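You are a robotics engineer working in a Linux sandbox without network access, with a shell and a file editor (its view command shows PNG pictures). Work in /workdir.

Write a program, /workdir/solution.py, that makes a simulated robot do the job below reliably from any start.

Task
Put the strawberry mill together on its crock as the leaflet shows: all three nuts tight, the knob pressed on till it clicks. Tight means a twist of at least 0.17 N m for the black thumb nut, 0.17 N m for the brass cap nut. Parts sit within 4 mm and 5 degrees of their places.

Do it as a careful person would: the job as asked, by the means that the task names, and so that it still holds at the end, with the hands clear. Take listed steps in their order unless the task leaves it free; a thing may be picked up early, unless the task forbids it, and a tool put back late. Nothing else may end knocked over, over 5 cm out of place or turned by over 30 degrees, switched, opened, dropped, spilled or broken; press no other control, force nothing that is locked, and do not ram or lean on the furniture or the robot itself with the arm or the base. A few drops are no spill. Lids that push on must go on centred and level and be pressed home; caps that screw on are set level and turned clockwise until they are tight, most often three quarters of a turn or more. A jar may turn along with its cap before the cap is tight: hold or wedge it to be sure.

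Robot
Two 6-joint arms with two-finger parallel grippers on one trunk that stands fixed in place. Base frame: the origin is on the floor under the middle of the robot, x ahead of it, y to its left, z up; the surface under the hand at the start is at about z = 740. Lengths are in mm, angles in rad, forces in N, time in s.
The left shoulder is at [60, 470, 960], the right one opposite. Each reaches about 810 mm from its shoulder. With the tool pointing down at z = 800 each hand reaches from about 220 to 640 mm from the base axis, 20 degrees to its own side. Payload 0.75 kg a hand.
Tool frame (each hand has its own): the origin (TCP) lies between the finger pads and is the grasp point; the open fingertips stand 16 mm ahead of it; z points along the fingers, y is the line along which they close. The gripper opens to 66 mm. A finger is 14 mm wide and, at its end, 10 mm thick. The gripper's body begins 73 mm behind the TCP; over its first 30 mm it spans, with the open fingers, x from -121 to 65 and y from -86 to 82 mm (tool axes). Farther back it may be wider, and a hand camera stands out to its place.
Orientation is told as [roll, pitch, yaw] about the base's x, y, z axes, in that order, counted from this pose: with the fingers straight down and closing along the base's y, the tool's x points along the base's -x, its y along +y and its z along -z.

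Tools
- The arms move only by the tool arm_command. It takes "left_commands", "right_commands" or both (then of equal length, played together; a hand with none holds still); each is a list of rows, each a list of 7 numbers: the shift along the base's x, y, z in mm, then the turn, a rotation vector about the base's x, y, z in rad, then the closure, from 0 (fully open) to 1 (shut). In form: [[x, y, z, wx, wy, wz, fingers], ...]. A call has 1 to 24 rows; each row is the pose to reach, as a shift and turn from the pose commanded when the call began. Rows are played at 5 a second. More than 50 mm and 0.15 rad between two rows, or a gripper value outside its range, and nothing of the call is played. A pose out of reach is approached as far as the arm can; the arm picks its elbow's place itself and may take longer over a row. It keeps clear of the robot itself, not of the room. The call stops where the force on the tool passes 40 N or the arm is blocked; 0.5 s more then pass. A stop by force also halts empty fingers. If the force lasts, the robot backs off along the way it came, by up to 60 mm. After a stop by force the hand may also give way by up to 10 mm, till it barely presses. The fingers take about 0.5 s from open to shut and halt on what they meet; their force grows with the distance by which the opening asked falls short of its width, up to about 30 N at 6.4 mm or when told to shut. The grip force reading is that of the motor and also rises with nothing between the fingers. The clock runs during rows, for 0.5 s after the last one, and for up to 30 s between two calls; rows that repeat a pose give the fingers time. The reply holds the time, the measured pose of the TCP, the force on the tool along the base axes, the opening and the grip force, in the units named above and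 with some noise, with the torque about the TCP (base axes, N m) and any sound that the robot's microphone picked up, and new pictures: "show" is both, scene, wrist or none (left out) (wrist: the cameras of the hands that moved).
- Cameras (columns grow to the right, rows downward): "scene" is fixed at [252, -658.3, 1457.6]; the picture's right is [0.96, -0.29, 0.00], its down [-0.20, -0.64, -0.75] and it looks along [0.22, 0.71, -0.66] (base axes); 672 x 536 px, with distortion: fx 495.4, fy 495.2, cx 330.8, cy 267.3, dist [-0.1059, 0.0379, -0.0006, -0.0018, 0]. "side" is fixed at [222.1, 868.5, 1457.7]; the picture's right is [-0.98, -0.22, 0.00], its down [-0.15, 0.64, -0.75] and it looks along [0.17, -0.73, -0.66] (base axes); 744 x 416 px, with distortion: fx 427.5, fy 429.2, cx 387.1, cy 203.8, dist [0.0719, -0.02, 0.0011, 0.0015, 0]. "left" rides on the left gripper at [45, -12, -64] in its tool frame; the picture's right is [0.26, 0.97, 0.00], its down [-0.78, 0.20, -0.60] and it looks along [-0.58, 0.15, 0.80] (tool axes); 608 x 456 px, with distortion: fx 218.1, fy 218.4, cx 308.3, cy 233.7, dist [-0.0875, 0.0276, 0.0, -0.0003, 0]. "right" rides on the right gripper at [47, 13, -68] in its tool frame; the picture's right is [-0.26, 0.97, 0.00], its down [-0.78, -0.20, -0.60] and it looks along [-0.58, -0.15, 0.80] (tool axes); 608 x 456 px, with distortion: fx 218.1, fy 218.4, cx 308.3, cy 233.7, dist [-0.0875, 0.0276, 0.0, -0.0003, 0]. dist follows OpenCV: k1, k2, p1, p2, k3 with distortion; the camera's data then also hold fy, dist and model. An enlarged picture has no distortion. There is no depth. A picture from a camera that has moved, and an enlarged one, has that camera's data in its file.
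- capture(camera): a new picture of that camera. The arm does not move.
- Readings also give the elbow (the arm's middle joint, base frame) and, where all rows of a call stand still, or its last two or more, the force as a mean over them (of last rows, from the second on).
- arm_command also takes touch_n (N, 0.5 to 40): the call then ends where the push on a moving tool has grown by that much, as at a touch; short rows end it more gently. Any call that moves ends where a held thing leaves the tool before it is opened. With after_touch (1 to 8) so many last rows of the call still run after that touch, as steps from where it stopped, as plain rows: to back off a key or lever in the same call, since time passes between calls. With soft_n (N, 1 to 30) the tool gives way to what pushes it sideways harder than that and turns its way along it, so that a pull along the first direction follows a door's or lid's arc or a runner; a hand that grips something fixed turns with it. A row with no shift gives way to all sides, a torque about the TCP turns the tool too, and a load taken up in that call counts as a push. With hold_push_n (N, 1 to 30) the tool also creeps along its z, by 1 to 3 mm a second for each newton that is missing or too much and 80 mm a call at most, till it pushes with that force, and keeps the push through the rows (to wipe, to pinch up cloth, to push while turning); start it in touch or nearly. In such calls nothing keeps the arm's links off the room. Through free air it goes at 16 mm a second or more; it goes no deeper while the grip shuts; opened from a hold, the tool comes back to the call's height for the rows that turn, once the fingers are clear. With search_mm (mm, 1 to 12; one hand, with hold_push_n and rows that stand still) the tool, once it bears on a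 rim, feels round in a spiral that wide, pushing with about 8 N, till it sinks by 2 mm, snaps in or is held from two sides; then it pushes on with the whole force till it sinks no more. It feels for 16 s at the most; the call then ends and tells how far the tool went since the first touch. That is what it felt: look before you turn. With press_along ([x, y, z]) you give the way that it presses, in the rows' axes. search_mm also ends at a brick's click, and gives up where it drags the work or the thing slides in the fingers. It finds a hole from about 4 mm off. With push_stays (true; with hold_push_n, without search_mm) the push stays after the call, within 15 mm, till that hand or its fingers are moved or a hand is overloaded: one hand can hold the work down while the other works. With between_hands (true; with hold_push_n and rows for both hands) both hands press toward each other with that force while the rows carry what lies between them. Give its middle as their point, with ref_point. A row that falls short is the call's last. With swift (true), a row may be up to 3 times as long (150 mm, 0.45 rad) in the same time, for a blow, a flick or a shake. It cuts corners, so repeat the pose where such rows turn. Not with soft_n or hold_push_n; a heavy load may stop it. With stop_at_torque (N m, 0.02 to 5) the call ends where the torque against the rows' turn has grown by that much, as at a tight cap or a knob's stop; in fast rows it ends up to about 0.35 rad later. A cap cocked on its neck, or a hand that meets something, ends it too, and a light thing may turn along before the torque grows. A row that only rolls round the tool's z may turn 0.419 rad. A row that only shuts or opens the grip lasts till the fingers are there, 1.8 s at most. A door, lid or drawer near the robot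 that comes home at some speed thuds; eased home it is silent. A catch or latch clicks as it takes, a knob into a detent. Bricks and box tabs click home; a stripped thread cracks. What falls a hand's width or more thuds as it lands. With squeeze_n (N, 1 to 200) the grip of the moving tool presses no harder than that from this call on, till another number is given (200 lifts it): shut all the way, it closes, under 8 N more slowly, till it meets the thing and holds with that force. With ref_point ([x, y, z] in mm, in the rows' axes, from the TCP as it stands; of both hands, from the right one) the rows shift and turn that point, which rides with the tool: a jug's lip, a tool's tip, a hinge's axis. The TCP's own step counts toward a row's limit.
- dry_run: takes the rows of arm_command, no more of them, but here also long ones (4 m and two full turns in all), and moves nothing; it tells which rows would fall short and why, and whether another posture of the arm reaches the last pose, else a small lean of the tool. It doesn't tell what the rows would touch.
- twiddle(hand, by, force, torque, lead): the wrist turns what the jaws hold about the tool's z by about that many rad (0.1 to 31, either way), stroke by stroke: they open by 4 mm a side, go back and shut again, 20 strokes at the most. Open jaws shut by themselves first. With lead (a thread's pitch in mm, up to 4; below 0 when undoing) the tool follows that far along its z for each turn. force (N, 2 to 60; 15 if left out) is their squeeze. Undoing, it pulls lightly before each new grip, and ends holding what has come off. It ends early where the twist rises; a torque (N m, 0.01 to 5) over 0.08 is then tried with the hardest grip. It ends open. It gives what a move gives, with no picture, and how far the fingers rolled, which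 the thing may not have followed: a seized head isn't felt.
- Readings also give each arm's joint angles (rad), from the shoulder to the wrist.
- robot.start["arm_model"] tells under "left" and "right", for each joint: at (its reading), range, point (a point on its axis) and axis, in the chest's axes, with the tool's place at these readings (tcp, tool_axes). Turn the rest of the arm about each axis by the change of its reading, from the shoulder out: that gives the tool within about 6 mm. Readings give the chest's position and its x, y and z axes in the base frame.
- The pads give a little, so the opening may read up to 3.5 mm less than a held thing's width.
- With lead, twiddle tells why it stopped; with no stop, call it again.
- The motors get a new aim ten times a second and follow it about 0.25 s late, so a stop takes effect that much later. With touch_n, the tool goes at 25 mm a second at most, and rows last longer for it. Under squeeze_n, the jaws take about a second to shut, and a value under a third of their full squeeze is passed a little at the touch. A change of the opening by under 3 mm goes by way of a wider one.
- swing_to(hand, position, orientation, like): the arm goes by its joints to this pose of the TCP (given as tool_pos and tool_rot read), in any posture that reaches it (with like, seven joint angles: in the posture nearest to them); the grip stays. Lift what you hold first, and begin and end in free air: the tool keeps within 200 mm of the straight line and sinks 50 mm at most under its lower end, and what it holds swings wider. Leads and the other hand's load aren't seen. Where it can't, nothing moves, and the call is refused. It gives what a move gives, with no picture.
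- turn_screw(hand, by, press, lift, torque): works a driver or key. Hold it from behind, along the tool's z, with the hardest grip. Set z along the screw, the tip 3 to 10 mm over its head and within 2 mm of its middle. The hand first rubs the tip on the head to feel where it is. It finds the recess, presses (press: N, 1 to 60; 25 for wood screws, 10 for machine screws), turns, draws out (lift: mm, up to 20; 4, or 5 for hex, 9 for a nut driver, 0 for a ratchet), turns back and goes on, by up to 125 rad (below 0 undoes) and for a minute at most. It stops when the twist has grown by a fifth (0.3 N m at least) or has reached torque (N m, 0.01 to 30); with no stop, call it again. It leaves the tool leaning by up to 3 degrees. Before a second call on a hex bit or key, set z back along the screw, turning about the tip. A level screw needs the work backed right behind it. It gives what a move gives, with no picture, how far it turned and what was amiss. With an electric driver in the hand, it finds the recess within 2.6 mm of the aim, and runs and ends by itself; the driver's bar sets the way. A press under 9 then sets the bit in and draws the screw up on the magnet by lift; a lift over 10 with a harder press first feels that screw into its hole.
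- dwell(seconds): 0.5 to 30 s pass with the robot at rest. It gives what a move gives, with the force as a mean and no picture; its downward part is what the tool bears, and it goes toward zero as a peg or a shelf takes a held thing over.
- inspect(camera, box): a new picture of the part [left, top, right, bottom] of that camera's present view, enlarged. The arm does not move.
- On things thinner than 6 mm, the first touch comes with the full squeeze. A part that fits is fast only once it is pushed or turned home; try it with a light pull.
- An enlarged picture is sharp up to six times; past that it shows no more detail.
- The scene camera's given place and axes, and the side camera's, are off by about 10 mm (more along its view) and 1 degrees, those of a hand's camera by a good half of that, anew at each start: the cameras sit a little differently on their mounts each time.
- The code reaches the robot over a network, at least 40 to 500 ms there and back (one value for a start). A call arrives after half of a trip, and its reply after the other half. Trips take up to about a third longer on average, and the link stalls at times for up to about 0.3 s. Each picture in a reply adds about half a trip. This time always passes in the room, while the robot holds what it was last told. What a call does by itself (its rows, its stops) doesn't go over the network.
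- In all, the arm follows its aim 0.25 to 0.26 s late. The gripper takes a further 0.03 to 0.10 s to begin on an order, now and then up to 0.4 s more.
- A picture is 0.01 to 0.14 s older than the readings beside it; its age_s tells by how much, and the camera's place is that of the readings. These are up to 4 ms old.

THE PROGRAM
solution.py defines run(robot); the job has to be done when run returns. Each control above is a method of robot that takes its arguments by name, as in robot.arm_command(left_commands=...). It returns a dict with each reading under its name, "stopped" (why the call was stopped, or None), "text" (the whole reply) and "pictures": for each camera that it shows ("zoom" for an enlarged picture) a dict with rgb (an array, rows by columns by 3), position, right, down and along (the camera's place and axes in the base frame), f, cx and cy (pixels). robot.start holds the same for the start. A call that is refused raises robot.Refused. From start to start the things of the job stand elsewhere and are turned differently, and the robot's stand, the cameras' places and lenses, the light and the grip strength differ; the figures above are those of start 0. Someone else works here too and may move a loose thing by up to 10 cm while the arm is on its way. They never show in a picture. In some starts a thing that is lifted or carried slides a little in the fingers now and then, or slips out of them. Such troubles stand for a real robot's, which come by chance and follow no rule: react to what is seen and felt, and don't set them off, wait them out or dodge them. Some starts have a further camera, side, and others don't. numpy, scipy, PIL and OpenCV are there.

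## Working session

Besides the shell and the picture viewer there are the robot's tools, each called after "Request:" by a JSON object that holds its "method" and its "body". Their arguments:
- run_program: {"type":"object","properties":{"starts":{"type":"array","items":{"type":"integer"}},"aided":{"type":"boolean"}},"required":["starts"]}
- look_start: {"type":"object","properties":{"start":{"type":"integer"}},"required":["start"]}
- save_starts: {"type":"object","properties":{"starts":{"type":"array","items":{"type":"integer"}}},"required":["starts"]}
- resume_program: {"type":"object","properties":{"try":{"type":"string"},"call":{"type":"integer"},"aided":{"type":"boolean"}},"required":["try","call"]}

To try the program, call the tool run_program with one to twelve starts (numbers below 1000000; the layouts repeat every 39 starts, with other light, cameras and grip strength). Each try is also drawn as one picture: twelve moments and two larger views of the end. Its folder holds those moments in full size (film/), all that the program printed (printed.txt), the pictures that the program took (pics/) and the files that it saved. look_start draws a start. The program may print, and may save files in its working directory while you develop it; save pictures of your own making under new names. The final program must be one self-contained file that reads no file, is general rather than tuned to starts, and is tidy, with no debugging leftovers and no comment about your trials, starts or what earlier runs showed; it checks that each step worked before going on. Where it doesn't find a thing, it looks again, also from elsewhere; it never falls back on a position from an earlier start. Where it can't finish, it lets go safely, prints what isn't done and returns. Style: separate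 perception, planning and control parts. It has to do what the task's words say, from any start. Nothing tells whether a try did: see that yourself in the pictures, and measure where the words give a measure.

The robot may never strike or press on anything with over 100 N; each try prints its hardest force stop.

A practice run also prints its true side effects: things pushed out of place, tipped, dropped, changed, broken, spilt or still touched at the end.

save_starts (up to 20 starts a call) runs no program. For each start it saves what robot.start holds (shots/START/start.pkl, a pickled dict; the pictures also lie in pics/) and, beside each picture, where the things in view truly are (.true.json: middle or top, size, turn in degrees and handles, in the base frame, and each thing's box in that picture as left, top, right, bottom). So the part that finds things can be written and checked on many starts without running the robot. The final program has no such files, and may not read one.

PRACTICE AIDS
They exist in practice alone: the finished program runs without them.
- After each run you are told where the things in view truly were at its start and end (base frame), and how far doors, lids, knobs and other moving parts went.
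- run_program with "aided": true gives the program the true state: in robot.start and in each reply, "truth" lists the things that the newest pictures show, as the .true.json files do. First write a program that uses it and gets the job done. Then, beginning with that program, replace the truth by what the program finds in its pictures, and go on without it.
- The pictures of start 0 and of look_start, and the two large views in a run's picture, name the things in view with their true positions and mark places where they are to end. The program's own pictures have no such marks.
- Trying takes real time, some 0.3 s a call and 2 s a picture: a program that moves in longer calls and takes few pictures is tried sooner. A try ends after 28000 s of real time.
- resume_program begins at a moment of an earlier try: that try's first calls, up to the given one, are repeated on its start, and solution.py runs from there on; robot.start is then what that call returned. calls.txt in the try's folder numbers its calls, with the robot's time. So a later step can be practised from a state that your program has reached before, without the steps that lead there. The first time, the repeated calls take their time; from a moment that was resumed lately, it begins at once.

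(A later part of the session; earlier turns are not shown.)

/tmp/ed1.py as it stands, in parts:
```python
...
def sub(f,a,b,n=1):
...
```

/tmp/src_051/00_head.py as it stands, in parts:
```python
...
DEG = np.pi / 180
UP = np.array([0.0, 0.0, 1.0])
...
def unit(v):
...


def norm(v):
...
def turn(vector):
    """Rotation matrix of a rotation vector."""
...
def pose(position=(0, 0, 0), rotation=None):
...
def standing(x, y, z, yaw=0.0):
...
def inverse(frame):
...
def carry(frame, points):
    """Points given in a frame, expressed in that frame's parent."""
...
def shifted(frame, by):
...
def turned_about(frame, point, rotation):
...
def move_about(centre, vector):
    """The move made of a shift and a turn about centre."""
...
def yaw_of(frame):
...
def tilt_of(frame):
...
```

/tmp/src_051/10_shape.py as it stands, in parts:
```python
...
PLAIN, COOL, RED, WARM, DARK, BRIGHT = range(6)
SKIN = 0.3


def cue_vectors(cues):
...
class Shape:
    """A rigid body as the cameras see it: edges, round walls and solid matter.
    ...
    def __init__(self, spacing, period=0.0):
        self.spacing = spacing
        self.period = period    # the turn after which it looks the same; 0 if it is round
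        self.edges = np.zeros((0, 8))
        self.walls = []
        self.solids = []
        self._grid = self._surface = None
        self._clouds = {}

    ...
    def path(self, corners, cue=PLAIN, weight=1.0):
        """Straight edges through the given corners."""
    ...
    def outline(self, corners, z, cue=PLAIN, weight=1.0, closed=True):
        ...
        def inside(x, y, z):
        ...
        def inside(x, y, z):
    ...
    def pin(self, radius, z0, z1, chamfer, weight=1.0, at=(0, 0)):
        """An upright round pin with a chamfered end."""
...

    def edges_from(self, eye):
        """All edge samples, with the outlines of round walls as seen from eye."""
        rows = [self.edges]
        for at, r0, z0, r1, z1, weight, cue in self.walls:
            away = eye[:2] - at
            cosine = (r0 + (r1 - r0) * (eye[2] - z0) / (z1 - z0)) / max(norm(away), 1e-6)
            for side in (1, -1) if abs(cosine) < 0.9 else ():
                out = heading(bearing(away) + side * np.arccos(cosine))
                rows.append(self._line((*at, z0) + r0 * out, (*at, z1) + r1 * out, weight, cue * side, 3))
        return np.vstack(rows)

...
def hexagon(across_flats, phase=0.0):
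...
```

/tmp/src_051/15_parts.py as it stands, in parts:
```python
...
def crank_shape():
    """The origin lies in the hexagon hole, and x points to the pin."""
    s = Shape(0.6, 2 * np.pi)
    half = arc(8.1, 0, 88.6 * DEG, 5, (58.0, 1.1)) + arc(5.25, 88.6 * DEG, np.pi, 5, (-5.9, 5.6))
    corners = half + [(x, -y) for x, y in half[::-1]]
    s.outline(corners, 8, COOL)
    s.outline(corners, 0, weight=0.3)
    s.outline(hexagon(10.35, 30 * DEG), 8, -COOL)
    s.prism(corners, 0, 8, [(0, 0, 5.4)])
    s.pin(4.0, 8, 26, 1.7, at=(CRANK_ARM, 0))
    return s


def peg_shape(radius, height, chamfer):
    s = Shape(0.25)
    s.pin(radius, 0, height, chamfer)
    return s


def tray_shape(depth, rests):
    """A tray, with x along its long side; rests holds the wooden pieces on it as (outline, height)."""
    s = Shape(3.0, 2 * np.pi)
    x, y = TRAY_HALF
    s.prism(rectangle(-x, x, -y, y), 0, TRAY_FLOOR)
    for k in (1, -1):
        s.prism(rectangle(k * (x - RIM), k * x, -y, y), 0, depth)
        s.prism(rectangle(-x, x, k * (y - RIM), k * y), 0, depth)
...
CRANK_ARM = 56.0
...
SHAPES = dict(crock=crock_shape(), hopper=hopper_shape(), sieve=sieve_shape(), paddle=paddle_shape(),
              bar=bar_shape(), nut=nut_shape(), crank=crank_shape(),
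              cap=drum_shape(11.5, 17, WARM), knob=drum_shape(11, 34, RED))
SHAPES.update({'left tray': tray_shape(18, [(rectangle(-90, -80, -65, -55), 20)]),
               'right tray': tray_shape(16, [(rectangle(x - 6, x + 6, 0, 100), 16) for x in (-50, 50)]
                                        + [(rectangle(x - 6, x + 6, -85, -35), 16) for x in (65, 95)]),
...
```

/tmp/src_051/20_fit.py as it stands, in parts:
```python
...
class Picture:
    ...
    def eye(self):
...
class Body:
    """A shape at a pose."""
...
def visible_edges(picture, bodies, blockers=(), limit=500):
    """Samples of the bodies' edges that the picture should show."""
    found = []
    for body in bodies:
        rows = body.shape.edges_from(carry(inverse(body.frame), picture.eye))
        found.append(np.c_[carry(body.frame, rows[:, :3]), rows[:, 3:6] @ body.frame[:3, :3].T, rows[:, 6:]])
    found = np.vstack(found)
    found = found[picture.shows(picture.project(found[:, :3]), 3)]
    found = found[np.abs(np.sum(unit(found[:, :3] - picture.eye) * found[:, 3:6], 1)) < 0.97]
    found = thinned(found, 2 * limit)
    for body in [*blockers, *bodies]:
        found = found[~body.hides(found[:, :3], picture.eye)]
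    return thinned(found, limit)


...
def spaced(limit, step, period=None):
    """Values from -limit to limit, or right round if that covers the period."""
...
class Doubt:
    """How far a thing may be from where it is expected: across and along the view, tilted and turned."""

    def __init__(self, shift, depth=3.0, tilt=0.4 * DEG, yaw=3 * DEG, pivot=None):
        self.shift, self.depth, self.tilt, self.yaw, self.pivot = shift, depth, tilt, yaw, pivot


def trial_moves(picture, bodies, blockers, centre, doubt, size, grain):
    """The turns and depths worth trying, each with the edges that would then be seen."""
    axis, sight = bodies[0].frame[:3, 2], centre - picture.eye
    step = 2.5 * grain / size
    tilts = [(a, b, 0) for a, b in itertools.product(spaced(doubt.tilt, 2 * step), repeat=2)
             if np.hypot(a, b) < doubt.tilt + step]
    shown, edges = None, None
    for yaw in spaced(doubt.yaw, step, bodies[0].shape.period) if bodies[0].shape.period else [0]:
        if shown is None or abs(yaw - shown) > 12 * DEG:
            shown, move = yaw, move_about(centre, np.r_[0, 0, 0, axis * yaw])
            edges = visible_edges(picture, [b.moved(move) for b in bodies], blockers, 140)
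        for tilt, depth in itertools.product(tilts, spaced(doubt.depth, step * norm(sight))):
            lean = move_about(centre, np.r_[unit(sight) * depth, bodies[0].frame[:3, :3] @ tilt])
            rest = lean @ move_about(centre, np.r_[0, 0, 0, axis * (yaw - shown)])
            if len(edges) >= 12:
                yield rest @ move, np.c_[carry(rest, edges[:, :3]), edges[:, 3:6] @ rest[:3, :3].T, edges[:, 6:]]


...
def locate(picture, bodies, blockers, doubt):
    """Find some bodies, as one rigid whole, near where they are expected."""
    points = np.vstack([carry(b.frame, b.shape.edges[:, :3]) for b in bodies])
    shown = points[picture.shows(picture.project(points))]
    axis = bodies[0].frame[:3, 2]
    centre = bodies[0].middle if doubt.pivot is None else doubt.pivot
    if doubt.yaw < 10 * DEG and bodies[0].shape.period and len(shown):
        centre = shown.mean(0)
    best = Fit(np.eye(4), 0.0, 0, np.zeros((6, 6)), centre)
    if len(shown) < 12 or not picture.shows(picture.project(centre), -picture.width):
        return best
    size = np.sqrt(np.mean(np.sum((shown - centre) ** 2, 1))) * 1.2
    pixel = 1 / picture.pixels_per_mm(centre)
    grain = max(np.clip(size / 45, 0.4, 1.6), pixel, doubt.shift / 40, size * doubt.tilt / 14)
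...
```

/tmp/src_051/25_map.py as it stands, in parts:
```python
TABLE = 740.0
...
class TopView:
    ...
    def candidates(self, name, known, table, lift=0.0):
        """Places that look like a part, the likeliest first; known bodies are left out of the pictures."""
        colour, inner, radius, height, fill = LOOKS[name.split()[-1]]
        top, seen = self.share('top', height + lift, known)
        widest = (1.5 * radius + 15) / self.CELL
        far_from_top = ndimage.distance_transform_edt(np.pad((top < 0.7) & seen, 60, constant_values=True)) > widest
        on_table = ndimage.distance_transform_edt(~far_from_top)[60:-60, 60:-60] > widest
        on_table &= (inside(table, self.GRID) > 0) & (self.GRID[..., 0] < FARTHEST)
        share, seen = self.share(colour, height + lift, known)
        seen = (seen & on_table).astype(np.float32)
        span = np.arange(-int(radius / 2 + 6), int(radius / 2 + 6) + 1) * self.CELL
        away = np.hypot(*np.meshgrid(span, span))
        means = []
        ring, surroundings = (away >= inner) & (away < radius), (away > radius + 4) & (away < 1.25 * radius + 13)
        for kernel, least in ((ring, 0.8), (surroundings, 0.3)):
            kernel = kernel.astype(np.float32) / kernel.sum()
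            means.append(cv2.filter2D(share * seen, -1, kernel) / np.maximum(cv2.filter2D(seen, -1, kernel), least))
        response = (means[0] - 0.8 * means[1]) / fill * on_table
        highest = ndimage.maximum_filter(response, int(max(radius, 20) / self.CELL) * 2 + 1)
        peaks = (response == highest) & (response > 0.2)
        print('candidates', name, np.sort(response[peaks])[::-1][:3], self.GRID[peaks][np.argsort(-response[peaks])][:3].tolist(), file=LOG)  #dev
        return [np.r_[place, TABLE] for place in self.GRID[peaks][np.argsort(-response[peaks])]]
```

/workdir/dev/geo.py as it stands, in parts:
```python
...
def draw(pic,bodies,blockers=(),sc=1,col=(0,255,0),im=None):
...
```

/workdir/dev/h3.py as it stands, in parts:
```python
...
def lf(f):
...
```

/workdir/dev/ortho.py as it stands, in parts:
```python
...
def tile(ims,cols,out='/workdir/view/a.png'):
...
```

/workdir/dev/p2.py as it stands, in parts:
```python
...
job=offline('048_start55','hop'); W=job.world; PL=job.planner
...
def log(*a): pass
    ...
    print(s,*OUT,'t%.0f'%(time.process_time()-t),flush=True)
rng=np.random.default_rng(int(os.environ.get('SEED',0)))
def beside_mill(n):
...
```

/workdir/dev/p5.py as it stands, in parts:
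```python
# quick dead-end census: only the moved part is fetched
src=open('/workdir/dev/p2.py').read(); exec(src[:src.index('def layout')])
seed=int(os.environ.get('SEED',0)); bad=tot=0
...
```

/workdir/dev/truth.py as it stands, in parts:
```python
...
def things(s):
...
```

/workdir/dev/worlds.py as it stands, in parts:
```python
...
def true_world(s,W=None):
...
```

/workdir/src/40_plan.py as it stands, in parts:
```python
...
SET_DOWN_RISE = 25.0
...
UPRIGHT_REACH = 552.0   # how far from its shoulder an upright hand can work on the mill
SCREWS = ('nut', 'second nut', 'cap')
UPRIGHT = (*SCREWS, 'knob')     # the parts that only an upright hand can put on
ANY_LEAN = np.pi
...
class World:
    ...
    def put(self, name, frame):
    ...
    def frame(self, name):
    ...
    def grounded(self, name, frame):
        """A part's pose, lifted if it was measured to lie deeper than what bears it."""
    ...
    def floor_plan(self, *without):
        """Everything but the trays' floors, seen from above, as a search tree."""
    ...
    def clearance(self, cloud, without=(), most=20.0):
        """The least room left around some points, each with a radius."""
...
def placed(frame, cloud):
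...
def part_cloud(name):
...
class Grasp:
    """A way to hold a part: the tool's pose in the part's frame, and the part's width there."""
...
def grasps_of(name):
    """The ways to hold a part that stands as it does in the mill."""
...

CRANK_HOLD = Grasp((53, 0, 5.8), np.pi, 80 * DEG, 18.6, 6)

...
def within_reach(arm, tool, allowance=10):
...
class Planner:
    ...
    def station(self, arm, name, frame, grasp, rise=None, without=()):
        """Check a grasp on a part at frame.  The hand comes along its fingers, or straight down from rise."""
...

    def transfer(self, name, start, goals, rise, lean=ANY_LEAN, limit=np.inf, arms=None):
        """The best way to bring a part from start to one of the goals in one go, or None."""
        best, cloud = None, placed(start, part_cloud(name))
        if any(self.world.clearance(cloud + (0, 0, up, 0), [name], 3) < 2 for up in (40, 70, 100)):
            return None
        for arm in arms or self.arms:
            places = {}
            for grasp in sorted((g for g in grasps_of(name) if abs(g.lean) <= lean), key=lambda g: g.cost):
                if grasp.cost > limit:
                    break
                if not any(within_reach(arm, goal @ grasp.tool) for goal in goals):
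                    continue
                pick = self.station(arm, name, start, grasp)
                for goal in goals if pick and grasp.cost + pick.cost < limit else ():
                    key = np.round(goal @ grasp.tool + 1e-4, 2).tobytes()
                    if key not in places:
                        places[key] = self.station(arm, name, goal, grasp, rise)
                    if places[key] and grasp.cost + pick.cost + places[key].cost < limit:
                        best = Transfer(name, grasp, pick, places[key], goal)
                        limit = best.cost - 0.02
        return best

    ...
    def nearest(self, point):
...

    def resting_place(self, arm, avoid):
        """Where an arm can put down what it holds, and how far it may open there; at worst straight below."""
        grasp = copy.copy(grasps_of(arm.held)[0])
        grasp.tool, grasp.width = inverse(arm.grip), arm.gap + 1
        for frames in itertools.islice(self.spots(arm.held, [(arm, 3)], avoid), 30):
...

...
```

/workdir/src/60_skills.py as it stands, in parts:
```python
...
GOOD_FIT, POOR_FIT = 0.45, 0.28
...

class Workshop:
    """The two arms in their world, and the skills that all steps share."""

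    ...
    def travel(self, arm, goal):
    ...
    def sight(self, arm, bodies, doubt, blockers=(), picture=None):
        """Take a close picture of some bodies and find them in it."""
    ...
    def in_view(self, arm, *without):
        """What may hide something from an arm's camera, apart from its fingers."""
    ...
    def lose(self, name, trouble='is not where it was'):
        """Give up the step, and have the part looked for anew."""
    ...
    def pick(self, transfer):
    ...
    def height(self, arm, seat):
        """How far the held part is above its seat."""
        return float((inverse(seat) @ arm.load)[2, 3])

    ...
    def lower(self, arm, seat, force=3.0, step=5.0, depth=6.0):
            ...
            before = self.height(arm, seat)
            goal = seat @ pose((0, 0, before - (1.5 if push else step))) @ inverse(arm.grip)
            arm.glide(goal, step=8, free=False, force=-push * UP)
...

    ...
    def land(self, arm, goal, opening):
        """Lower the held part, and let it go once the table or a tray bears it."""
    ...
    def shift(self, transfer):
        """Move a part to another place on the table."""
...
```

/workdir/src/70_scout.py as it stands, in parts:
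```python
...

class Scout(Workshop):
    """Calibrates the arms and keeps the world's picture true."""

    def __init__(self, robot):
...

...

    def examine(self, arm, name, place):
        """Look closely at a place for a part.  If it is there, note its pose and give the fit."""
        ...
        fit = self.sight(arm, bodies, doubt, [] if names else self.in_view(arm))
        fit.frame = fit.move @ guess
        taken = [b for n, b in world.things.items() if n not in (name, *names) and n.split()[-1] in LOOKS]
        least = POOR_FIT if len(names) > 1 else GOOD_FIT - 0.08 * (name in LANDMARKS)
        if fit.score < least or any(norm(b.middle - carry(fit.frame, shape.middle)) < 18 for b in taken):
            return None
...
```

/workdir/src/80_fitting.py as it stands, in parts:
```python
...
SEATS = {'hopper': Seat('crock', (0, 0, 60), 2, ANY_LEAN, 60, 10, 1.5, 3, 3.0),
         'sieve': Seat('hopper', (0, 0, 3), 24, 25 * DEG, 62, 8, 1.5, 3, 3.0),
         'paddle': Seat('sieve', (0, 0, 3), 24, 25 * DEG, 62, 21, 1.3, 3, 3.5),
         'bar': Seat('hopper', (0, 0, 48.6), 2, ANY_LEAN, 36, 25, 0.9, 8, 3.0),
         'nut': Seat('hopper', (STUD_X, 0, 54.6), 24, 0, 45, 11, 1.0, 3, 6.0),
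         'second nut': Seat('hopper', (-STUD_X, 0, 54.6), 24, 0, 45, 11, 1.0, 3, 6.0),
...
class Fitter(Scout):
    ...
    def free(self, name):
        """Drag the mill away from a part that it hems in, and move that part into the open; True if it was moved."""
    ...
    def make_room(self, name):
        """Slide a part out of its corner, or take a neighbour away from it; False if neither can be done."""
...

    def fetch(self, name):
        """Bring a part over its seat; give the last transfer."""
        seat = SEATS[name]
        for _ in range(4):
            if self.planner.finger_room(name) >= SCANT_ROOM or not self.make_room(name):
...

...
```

```bash
cd /workdir; python - <<'EOF'
exec(open('/tmp/ed1.py').read())
sub('src/20_fit.py','''    """How far a thing may be from where it is expected: across and along the view, tilted and turned."""

    def __init__(self, shift, depth=3.0, tilt=0.4 * DEG, yaw=3 * DEG, pivot=None):
        self.shift, self.depth, self.tilt, self.yaw, self.pivot = shift, depth, tilt, yaw, pivot
''','''    """How far a thing may be from where it is expected: across and along the view, tilted and turned.

    It turns about its own z, or about the vertical if it is overturned.
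    """

    def __init__(self, shift, depth=3.0, tilt=0.4 * DEG, yaw=3 * DEG, pivot=None, overturned=False):
        self.shift, self.depth, self.tilt, self.yaw, self.pivot = shift, depth, tilt, yaw, pivot
        self.overturned = overturned

    def axes(self, body):
        return np.eye(3) if self.overturned else body.frame[:3, :3]

    def period(self, body):
        return 2 * np.pi if self.overturned else body.shape.period
''')
sub('src/20_fit.py','''    axis, sight = bodies[0].frame[:3, 2], centre - picture.eye
    step''','''    axes, period, sight = doubt.axes(bodies[0]), doubt.period(bodies[0]), centre - picture.eye
    step''')
sub('src/20_fit.py','''    for yaw in spaced(doubt.yaw, step, bodies[0].shape.period) if bodies[0].shape.period else [0]:
        if shown is None or abs(yaw - shown) > 12 * DEG:
            shown, move = yaw, move_about(centre, np.r_[0, 0, 0, axis * yaw])''','''    for yaw in spaced(doubt.yaw, step, period) if period else [0]:
        if shown is None or abs(yaw - shown) > 12 * DEG:
            shown, move = yaw, move_about(centre, np.r_[0, 0, 0, axes[:, 2] * yaw])''')
sub('src/20_fit.py','''unit(sight) * depth, bodies[0].frame[:3, :3] @ tilt])
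            rest = lean @ move_about(centre, np.r_[0, 0, 0, axis * (yaw - shown)])''','''unit(sight) * depth, axes @ tilt])
            rest = lean @ move_about(centre, np.r_[0, 0, 0, axes[:, 2] * (yaw - shown)])''')
sub('src/20_fit.py','''    axis = bodies[0].frame[:3, 2]
    centre''','''    axis = doubt.axes(bodies[0])[:, 2]
    centre''')
sub('src/15_parts.py','''    s.outline(hexagon(10.35, 30 * DEG), 8, -COOL)
''','''    s.outline(hexagon(10.35, 30 * DEG), 8, -COOL)
''')
sub('src/25_map.py',"peaks = (response == highest) & (response > 0.2)","peaks = (response == highest) & (response > 0.14)")
EOF
cat > dev/k4.py <<'EOF'
exec(open('/workdir/dev/h3.py').read().split("fs=[")[0])
ims=[]
for f in sorted(glob.glob('/workdir/runs/055_start38/fit*_crank.pkl')):
    p,B,K,D,d=lf(f); K=[b for n,b in K]; best=None; row=[]
    for v in ((105,0,0),(-105,0,0),(0,163,0)):
        F=turned_about(B[0].frame,B[0].middle,turn(np.array(v)*DEG)); t=time.process_time()
        fit=locate(p,[Body(B[0].shape,F)],K,Doubt(20,10,20*DEG,np.pi,overturned=True)); G=fit.move@F
        row.append(f'{fit.score:.2f} tilt {tilt_of(G)/DEG:.0f} yaw {yaw_of(G)/DEG:.0f} {carry(G,(26.7,0,13)).round()} {time.process_time()-t:.1f}s')
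        if best is None or fit.score>best[0]: best=fit.score,G
    print(f[-22:],round(d['score'],2),' | '.join(row))
    ims.append(draw(p,[Body(B[0].shape,best[1])],K,text=f'{best[0]:.2f}'))
tile(ims,3)
EOF
python dev/k4.py
```

```text
rt38/fit0075_crank.pkl 0.32 0.36 tilt 100 yaw 0 [ 444. -441.  746.] 12.9s | 0.43 tilt 103 yaw -180 [ 452. -442.  762.] 12.8s | 0.51 tilt 177 yaw -176 [ 451. -442.  750.] 12.5s
rt38/fit0082_crank.pkl 0.36 0.34 tilt 101 yaw 2 [ 427. -441.  745.] 12.5s | 0.39 tilt 117 yaw -176 [ 451. -452.  744.] 12.4s | 0.56 tilt 165 yaw -176 [ 453. -442.  750.] 13.5s
rt38/fit0112_crank.pkl 0.38 0.44 tilt 110 yaw -91 [263. 339. 760.] 13.7s | 0.45 tilt 109 yaw 93 [262. 328. 764.] 12.6s | 0.42 tilt 173 yaw 92 [258. 362. 744.] 12.7s
```

View /workdir/view/a.png

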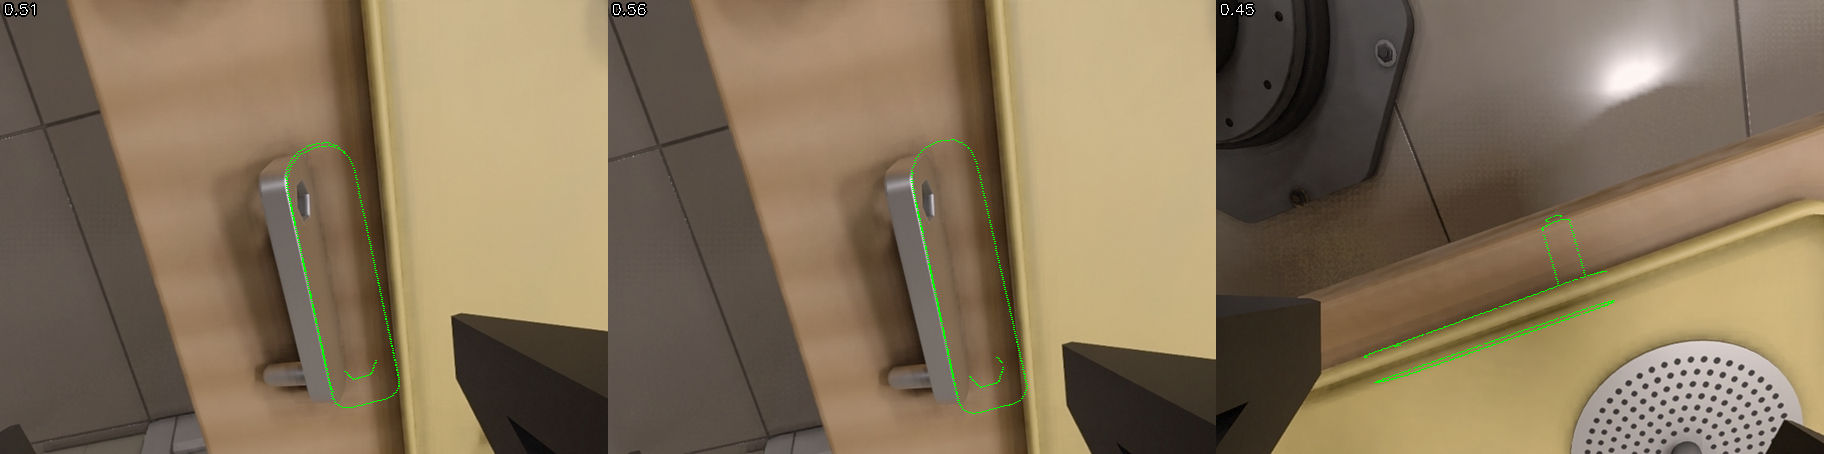

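```bash
cd /workdir; python - <<'EOF'
exec(open('/tmp/ed1.py').read())
sub('src/10_shape.py','''        self.solids = []
        self._grid''','''        self.solids = []
        self.overturned = []    # how it may lie otherwise: the direction that is then up, and the edges that show
        self._grid''')
sub('src/10_shape.py','''    def edges_from(self, eye):
        """All edge samples, with the outlines of round walls as seen from eye."""
        rows = [self.edges]
''','''    def edges_from(self, eye, up):
        """All edge samples when some direction is up, with the outlines of round walls as seen from eye."""
        if self.overturned and up[2] < np.cos(OVERTURNED):
            return max(self.overturned, key=lambda way: way[0] @ up)[1].edges_from(eye, up)
        rows = [self.edges]
''')
sub('src/10_shape.py','''SKIN = 0.3
''','''SKIN = 0.3
OVERTURNED = 55 * DEG   # the tilt beyond which a part no longer counts as upright
''')
sub('src/20_fit.py',"body.shape.edges_from(carry(inverse(body.frame), picture.eye))","body.shape.edges_from(carry(inverse(body.frame), picture.eye), body.frame[2, :3])")
sub('src/15_parts.py','''    """The origin lies in the hexagon hole, and x points to the pin."""
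''','''    """The origin lies in the hexagon hole, and x points to the pin.

    The steel mirrors the wood in all faces but the one that is up, so other edges show when it is overturned.
    """
''')
sub('src/15_parts.py','''    s.pin(4.0, 8, 26, 1.7, at=(CRANK_ARM, 0))
    return s
''','''    s.pin(4.0, 8, 26, 1.7, at=(CRANK_ARM, 0))
    for side in (1, -1, 0):
        lying = Shape(0.6)
        if side:
            ridge = [(x, side * y) for x, y in half[2:8]]
            strip = [(x, y, 8) for x, y in ridge] + [(x, y, 0) for x, y in ridge[::-1]]
            lying.path((strip + strip[:1])[::-side], COOL)
            for z in (0, 8):
                lying.outline([(x, -y) for x, y in ridge], z, weight=0.2, closed=False)
                lying.outline(hexagon(10.35, 30 * DEG), z, weight=0.7)
        else:
            lying.outline(corners[::-1], 0, COOL)
            lying.outline(hexagon(10.35, 30 * DEG)[::-1], 0, -COOL, 2)
        lying.pin(4.0, 8, 26, 1.7, 1.5, at=(CRANK_ARM, 0))
        s.overturned.append((np.array([0, side, abs(side) - 1]), lying))
    return s
''')
EOF
cat > dev/k4.py <<'EOF'
exec(open('/workdir/dev/h3.py').read().split("fs=[")[0])
ims=[]
for f in sorted(glob.glob('/workdir/runs/055_start38/fit*_crank.pkl')):
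    p,B,K,D,d=lf(f); K=[b for n,b in K]; best=None; row=[]
    for v in ((110,0,0),(-110,0,0),(75,0,0),(-75,0,0),(0,163,0)):
        F=turned_about(B[0].frame,B[0].middle,turn(np.array(v)*DEG)); t=time.process_time()
        fit=locate(p,[Body(B[0].shape,F)],K,Doubt(20,10,6*DEG,np.pi,overturned=True)); G=fit.move@F
        row.append(f'{fit.score:.2f} tilt {tilt_of(G)/DEG:.0f} yaw {yaw_of(G)/DEG:.0f} {carry(G,(26.7,0,13)).round()} {time.process_time()-t:.1f}s')
        if best is None or fit.score>best[0]: best=fit.score,G
    print(f[-22:],round(d['score'],2),'\n   '.join(row))
    ims.append(draw(p,[Body(B[0].shape,best[1])],K,text=f'{best[0]:.2f}'))
tile(ims,3)
EOF
python dev/k4.py; grep -n "edges_from" src/*.py
```

```text
rt38/fit0075_crank.pkl 0.32 0.61 tilt 108 yaw 2 [ 451. -461.  753.] 3.7s
   0.48 tilt 106 yaw -177 [ 452. -462.  750.] 3.6s
   0.56 tilt 90 yaw -178 [ 454. -447.  747.] 3.5s
   0.51 tilt 73 yaw 2 [ 450. -444.  758.] 3.6s
   0.33 tilt 178 yaw 1 [ 451. -449.  763.] 3.6s
rt38/fit0082_crank.pkl 0.36 0.62 tilt 107 yaw 2 [ 451. -462.  753.] 3.6s
   0.46 tilt 109 yaw -177 [ 451. -461.  753.] 3.5s
   0.50 tilt 85 yaw 3 [ 450. -466.  750.] 3.5s
   0.52 tilt 73 yaw 2 [ 451. -445.  759.] 3.6s
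   0.31 tilt 168 yaw 1 [ 443. -450.  762.] 3.7s
rt38/fit0112_crank.pkl 0.38 0.33 tilt 112 yaw -89 [270. 318. 723.] 3.6s
   0.35 tilt 105 yaw 92 [267. 325. 728.] 3.5s
   0.35 tilt 75 yaw 91 [271. 342. 781.] 3.5s
   0.34 tilt 76 yaw -89 [285. 326. 728.] 3.6s
   0.29 tilt 174 yaw 89 [260. 363. 752.] 3.6s
src/10_shape.py:104:    def edges_from(self, eye, up):
src/10_shape.py:107:            return max(self.overturned, key=lambda way: way[0] @ up)[1].edges_from(eye, up)
src/20_fit.py:96:        rows = body.shape.edges_from(carry(inverse(body.frame), picture.eye), body.frame[2, :3])
```

View /workdir/view/a.png

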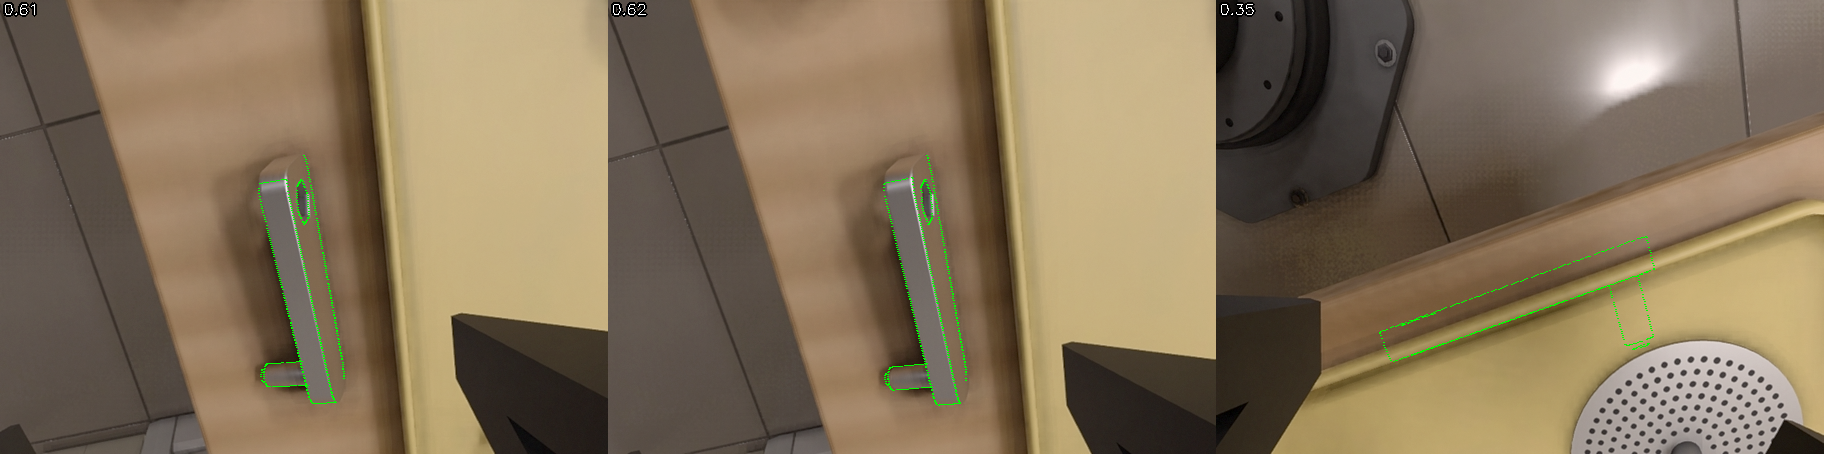

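```bash
cd /workdir; python - <<'EOF'
exec(open('/tmp/ed1.py').read())
sub('src/15_parts.py',"lying.pin(4.0, 8, 26, 1.7, 1.5, at=(CRANK_ARM, 0))","lying.pin(4.0, 8, 26, 1.7, 2.5, at=(CRANK_ARM, 0))")
sub('src/40_plan.py','''CRANK_HOLD = Grasp(''','''def overturned_grasps(frame):
    """The ways to hold the crank from above when it lies on its side or upside down."""
    grasps = [Grasp((CRANK_ARM, 0, 13.5), yaw * DEG, k * lean * DEG, 8, 4, pad=0)
              for yaw in range(0, 360, 15) for lean in (70, 80, 90, 100) for k in (1, -1)]
    for roll, centre, width in ((90, (26, -4, 4), 8), (-90, (26, 4, 4), 8), (180, (26, 0, -3.5), 20.2)):
        for yaw, lean in itertools.product((0, np.pi), (0, 12, 24, 35, 45, -12, -24)):
            grasps.append(Grasp(centre, yaw, lean * DEG, width, 4))
            grasps[-1].tool = rolled(np.eye(4), -roll * DEG) @ grasps[-1].tool
    for grasp in grasps:
        grasp.lean = np.pi - tilt_of(frame @ grasp.tool)
        grasp.cost = 2.0 * grasp.lean ** 2
    return [grasp for grasp in grasps if grasp.lean < 56 * DEG]


def rolled(frame, angle):
    return frame @ pose(rotation=turn([angle, 0, 0]))


CRANK_HOLD = Grasp(''')
sub('src/40_plan.py','''    def transfer(self, name, start, goals, rise, lean=ANY_LEAN, limit=np.inf, arms=None):''','''    def transfer(self, name, start, goals, rise, lean=ANY_LEAN, limit=np.inf, arms=None, grasps=None):''')
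sub('src/40_plan.py','''sorted((g for g in grasps_of(name) if abs(g.lean) <= lean), key=lambda g: g.cost)''','''sorted((g for g in grasps or grasps_of(name) if abs(g.lean) <= lean), key=lambda g: g.cost)''')
sub('src/40_plan.py','''    def resting_place(self, arm, avoid):''','''    def turn_over(self, name):
        """The transfer that brings the overturned crank nearer to lying as it should; or None.

        A hand cannot lean enough to set it down level, so it is let go with a roll from which it falls flat.
        Failing that it is laid on its side with the pin towards the arm, or tipped from its back onto its side.
        """
        world, start = self.world, self.world.frame(name)
        arm = self.nearest(start[:3, 3])
        grasps = [grasp for grasp in overturned_grasps(start) if any(
            within_reach(hand, start @ grasp.tool) and self.station(hand, name, start, grasp) for hand in self.arms)]
        spots = list(itertools.islice(self.spots(name, [(arm, 2)], [world.frame('crock')[:3, 3]]), 6))
        for roll in (32, 42, 110, 140) if grasps else ():
            best = None
            for frames in spots:
                goals = [world.grounded(name, rolled(frame, k * roll * DEG)) for frame in frames for k in (1, -1)]
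                if roll > 90:
                    goals = [goal for goal in goals if unit(goal[:2, 2]) @ unit((arm.shoulder - goal[:3, 3])[:2]) > 0.5]
                limit = best.cost - 0.5 if best else np.inf
                best = self.transfer(name, start, goals, SET_DOWN_RISE, limit=limit, grasps=grasps) or best
                if best and best.cost < 2.4:
                    break
            if best:
                return best
        return None

    def resting_place(self, arm, avoid):''')
sub('src/60_skills.py','''class Workshop:''','''def way_up(seat):
    """The line along which a part comes down to a place."""
    return seat[:3, 2] if tilt_of(seat) < 10 * DEG else UP


class Workshop:''')
sub('src/60_skills.py',"return float((inverse(seat) @ arm.load)[2, 3])","return float((arm.load - seat)[:3, 3] @ way_up(seat))")
sub('src/60_skills.py',"goal = seat @ pose((0, 0, before - (1.5 if push else step))) @ inverse(arm.grip)","goal = shifted(seat, (before - (1.5 if push else step)) * way_up(seat)) @ inverse(arm.grip)")
sub('src/70_scout.py','''        fit.frame = fit.move @ guess
        taken''','''        fit.frame = fit.move @ guess
        if shape.overturned and fit.score < GOOD_FIT + 0.05:
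            fit = self.sight_overturned(arm, bodies[0], fit)
        taken''')
sub('src/70_scout.py','''    def examine(self, arm, name, place):''','''    def sight_overturned(self, arm, upright, fit):
        """Try the ways in which a part may lie overturned on the picture of a poor fit; give the best fit."""
        best, doubt = fit, Doubt(20, 10, 6 * DEG, np.pi, overturned=True)
        for attitude in OVERTURNS:
            guess = turned_about(upright.frame, upright.middle, turn(attitude))
            trial = self.sight(arm, [Body(upright.shape, guess)], doubt, self.in_view(arm), fit.picture)
            trial.frame = trial.move @ guess
            best = trial if trial.score > max(best.score, fit.score + 0.05) else best
        return best

    def examine(self, arm, name, place):''')
sub('src/70_scout.py','''

class Scout(Workshop):''','''# The turns that take the crank onto its side, where it may also lean on something, and onto its back.
OVERTURNS = np.array([(110, 0, 0), (-110, 0, 0), (75, 0, 0), (-75, 0, 0), (0, 163, 0)]) * DEG


class Scout(Workshop):''')
sub('src/80_fitting.py','''    def fetch(self, name):
        """Bring a part over its seat; give the last transfer."""
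        seat = SEATS[name]
''','''    def turn_up(self, name):
        """Turn a part that lies overturned till its upper side is up."""
        for _ in range(4):
            if not SHAPES[name].overturned or tilt_of(self.world.frame(name)) < OVERTURNED:
                return
            transfer = self.planner.turn_over(name)
            if transfer:
                arm, goal = transfer.arm, transfer.goal
                log('turn over', arm.side, transfer.cost, transfer.grasp.lean / DEG, transfer.grasp.width, tilt_of(goal) / DEG, goal[:3, 3])  #dev
                self.pick(transfer)
                self.travel(arm, shifted(goal, SET_DOWN_RISE * UP) @ inverse(arm.grip))
                self.land(arm, goal, transfer.place.opening)
                if not self.examine(arm, name, self.world.things[name].middle):
                    self.lose(name)
            elif not (self.make_room(name) or self.free(name)):
                break
        self.lose(name, 'lies overturned')

    def fetch(self, name):
        """Bring a part over its seat; give the last transfer."""
        seat = SEATS[name]
        self.turn_up(name)
''')
EOF
sed -i 's/"""The ways to hold the crank from above when/"""The ways to hold the crank from above when/' src/40_plan.py
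python dev/k4.py | cut -c1-80; grep -n "def tilt_of" -A3 src/00_head.py
cat > dev/k5.py <<'EOF'
exec(open('/workdir/dev/p2.py').read().split("rng=np.random.default_rng(int(os")[0])
rng=np.random.default_rng(int(sys.argv[1]))
def setup(s):
    true_world(s,W); W.clutter=np.zeros((0,2)); job.mill=['crock']
    x=W.frame('right tray')[0,3]; fx=round(x-205 if x<590 else 400,-1); W.table=np.array([[-1,0,fx],[0,-1,W.frame('right tray')[1,3]-200],[0,1,-800.],[1,0,-1000]])
    for n in ('hopper','sieve','paddle','bar','nut','second nut'): W.things.pop(n,None)
    W.put('crock',standing(335,rng.choice([-100,200]),TABLE,0.3))
for k in range(int(sys.argv[2])):
    s=38 if k==0 else int(rng.integers(39))
    try: setup(s)
    except KeyError: continue
    att=OVERTURNS[[0,1,4][rng.choice(3,p=[.4,.4,.2])]]
    for _ in range(300):
        p=np.array([rng.uniform(260,680),rng.uniform(-480,0),0]); yaw=rng.uniform(0,6.3)
        if k==0: p,yaw,att=np.array([426,-448,0]),0.035,OVERTURNS[0]
        F=W.grounded('crank',standing(*p[:2],700,yaw)@pose(rotation=turn(att))); cl=placed(shifted(F,4*UP),part_cloud('crank'))
        if W.clearance(cl,['crank'])>2 and inside(W.table,cl[:,:3]).min()>2 and norm(F[:2,3]-(60,-470))<700: break
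    W.put('crank',F); out=[f'{s} {F[:2,3].round()} tilt {tilt_of(F)/DEG:.0f} room {W.floor_plan("crank").query(cl[:,:2])[0].min():.0f}:']; t=time.process_time()
    for _ in range(3):
        T=PL.turn_over('crank')
        if T is None: out.append('NONE'); break
        OUT.clear(); r=tilt_of(T.goal)/DEG; shift(T); out.append(f'{OUT} w{T.grasp.width} ->{r:.0f} lean {180-tilt_of(T.place.tool)/DEG:.0f}')
        if r<55: break
        if r>120: W.put('crank',W.grounded('crank',shifted(rolled(T.goal,-np.sign(T.goal[2,1])*30*DEG),-30*UP)))
    print(*out,'t%.0f'%(time.process_time()-t),flush=True)
EOF
(python dev/k5.py 1 14 > /tmp/a1.txt 2>&1 &) ; python dev/k5.py 2 14 2>&1; sleep 5; cat /tmp/a1.txt
```

```text
rt38/fit0075_crank.pkl 0.32 0.57 tilt 109 yaw 2 [ 451. -461.  752.] 3.7s
   0.42 tilt 109 yaw -177 [ 451. -461.  753.] 3.5s
   0.51 tilt 88 yaw 2 [ 452. -466.  747.] 3.5s
   0.45 tilt 73 yaw 2 [ 450. -444.  759.] 3.5s
   0.33 tilt 178 yaw 1 [ 451. -449.  763.] 3.5s
rt38/fit0082_crank.pkl 0.36 0.60 tilt 107 yaw 2 [ 451. -462.  753.] 3.5s
   0.39 tilt 110 yaw -177 [ 445. -462.  756.] 3.5s
   0.45 tilt 85 yaw 3 [ 451. -466.  750.] 3.4s
   0.45 tilt 73 yaw 2 [ 451. -445.  759.] 3.5s
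   0.31 tilt 168 yaw 1 [ 443. -450.  762.] 3.5s
rt38/fit0112_crank.pkl 0.38 0.20 tilt 105 yaw -90 [264. 318. 742.] 3.5s
   0.33 tilt 105 yaw 92 [267. 322. 730.] 3.6s
   0.30 tilt 86 yaw -90 [244. 349. 749.] 3.6s
   0.29 tilt 76 yaw -89 [285. 326. 728.] 3.5s
   0.29 tilt 174 yaw 89 [260. 363. 752.] 3.6s
119:def tilt_of(frame):
120-    return float(np.arccos(np.clip(frame[2, 2], -1, 1)))
121-
122-
38 [ 426. -448.] tilt 110 room 19: ['cra:r10/0.9'] w8 ->42 lean 58 t10
10 [ 634. -108.] tilt 110 room 3: NONE t0
28 [345. -55.] tilt 110 room 73: ['cra:r20/1.3'] w8 ->32 lean 58 t2
36 [518. -82.] tilt 110 room 16: ['cra:r23/2.0'] w8 ->110 lean 23 ['cra:r31/2.0'] w8 ->110 lean 31 ['cra:r20/1.5'] w8 ->32 lean 58 t9
33 [ 480. -376.] tilt 110 room 13: ['cra:r10/0.9'] w8 ->42 lean 58 t4
27 [452. -49.] tilt 110 room 86: NONE t0
1 [ 509. -112.] tilt 163 room 39: ['cra:r7/1.5'] w20.2 ->140 lean 46 ['cra:r31/1.7'] w8 ->110 lean 31 ['cra:r31/1.7'] w8 ->110 lean 31 t11
15 [ 449. -246.] tilt 110 room 4: ['cra:r31/2.7'] w8 ->110 lean 31 ['cra:r23/0.8'] w8 ->110 lean 23 ['cra:r23/0.8'] w8 ->110 lean 23 t6
7 [473. -17.] tilt 163 room 61: ['cra:r17/1.3'] w20.2 ->140 lean 40 ['cra:r20/1.3'] w8 ->110 lean 20 ['cra:r20/1.7'] w8 ->32 lean 58 t11
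19 [ 348. -210.] tilt 110 room 19: ['cra:r20/1.8'] w8 ->32 lean 58 t3
26 [624. -99.] tilt 110 room 79: NONE t1
2 [ 411. -145.] tilt 110 room 5: ['cra:r20/1.4'] w8 ->32 lean 58 t2
38 [ 361. -406.] tilt 110 room 5: ['cra:r31/1.7'] w8 ->110 lean 31 ['cra:r31/2.0'] w8 ->110 lean 31 ['cra:r20/1.5'] w8 ->32 lean 58 t8
18 [ 558. -126.] tilt 163 room 0: NONE t0
38 [ 426. -448.] tilt 110 room 19: ['cra:r10/0.9'] w8 ->42 lean 58 t9
19 [ 432. -216.] tilt 163 room 0: ['cra:r5/1.3'] w20.2 ->140 lean 41 ['cra:r20/1.7'] w8 ->32 lean 58 t5
16 [ 398. -102.] tilt 110 room 75: ['cra:r20/1.7'] w8 ->32 lean 58 t2
29 [ 429. -382.] tilt 110 room 18: ['cra:r20/2.6'] w8 ->32 lean 58 t8
17 [464.  -9.] tilt 110 room 46: NONE t0
29 [ 376. -403.] tilt 110 room 10: ['cra:r20/1.1'] w8 ->32 lean 58 t2
28 [ 522. -107.] tilt 110 room 43: NONE t0
20 [529. -71.] tilt 110 room 132: ['cra:r10/1.8'] w8 ->42 lean 58 t3
35 [ 474. -235.] tilt 163 room 3: ['cra:r5/1.2'] w20.2 ->140 lean 41 ['cra:r20/1.7'] w8 ->32 lean 58 t4
10 [ 547. -102.] tilt 163 room 45: ['cra:r17/1.4'] w20.2 ->140 lean 40 ['cra:r23/1.1'] w8 ->110 lean 23 ['cra:r23/1.1'] w8 ->110 lean 23 t12
5 [ 323. -249.] tilt 110 room 10: ['cra:r20/2.6'] w8 ->32 lean 58 t4
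31 [607. -55.] tilt 110 room 23: ['cra:r48/3.1'] w8 ->110 lean 48 ['cra:r23/1.1'] w8 ->110 lean 23 ['cra:r20/1.4'] w8 ->32 lean 58 t12
```

```bash
cd /workdir && wc -l src/*.py && cat dev/build.sh && ls dev
```

```text
   136 src/00_head.py
   192 src/10_shape.py
   190 src/15_parts.py
   362 src/20_fit.py
   162 src/25_map.py
   127 src/30_kinematics.py
    91 src/32_calibrate.py
   593 src/40_plan.py
   261 src/50_arm.py
   298 src/60_skills.py
   189 src/70_scout.py
   344 src/80_fitting.py
   225 src/85_fastening.py
    99 src/90_job.py
  3269 total
#!/bin/bash
# build.sh [dev driver ...]: without drivers, the final program (lines marked #dev are left out)
cd /workdir
if [ $# = 0 ]; then cat src/*.py | grep -v '#dev$' > solution.py; else cat src/*.py "$@" > solution.py; fi
python -m py_compile solution.py && wc -l solution.py
b1.py
b2.py
b3.py
b4.py
b5.py
b6.py
build.sh
c1.py
c2.py
cal.pkl
cal0.pkl
cal10.pkl
ce1.py
d0.py
d1.py
d2.py
d3.py
d4.py
e1.py
e10.py
e11.py
e12.py
e13.py
e14.py
e15.py
e16.py
e2.py
e3.py
e4.py
e5.py
e6.py
e7.py
e8.py
e9.py
f1.py
f2.py
f3.py
f4.py
f5.py
f6.py
fr1.py
fr2.py
fr3.py
fr4.py
fr5.py
fr6.py
fr7.py
fr8.py
g1.py
g2.py
g3.py
g4.py
geo.py
h1.py
h2.py
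h3.py
harness.py
help.py
hop.pkl
k1.py
k2.py
k3.py
k4.py
k5.py
l2.py
l3.py
lay.py
lg.sh
lib.py
m.py
main.py
main2.py
mont.py
mv.py
o1.py
off.py
ortho.py
p1.py
p2.py
p3.py
p4.py
p5.py
pc1.py
picks.py
plan.py
pp.py
q.py
q2.py
q3.py
r1.py
rec.py
s1.py
s2.py
showlog.py
sl1.py
sv.py
sv1.py
sv2.py
sv3.py
sv4.py
sv5.py
sv6.py
sv7.py
t1.py
t2.py
t3.py
t4.py
tb1.py
tb2.py
tb3.py
tb4.py
ti1.py
ti2.py
tr1.py
tr2.py
trays.py
truth.py
tw1.py
tw2.py
v.sh
w1.py
worlds.py
x1.py
x2.py
x3_full.py
x4.py
x5.py
x6.py
x7.py
x8.py
xlib.py
```

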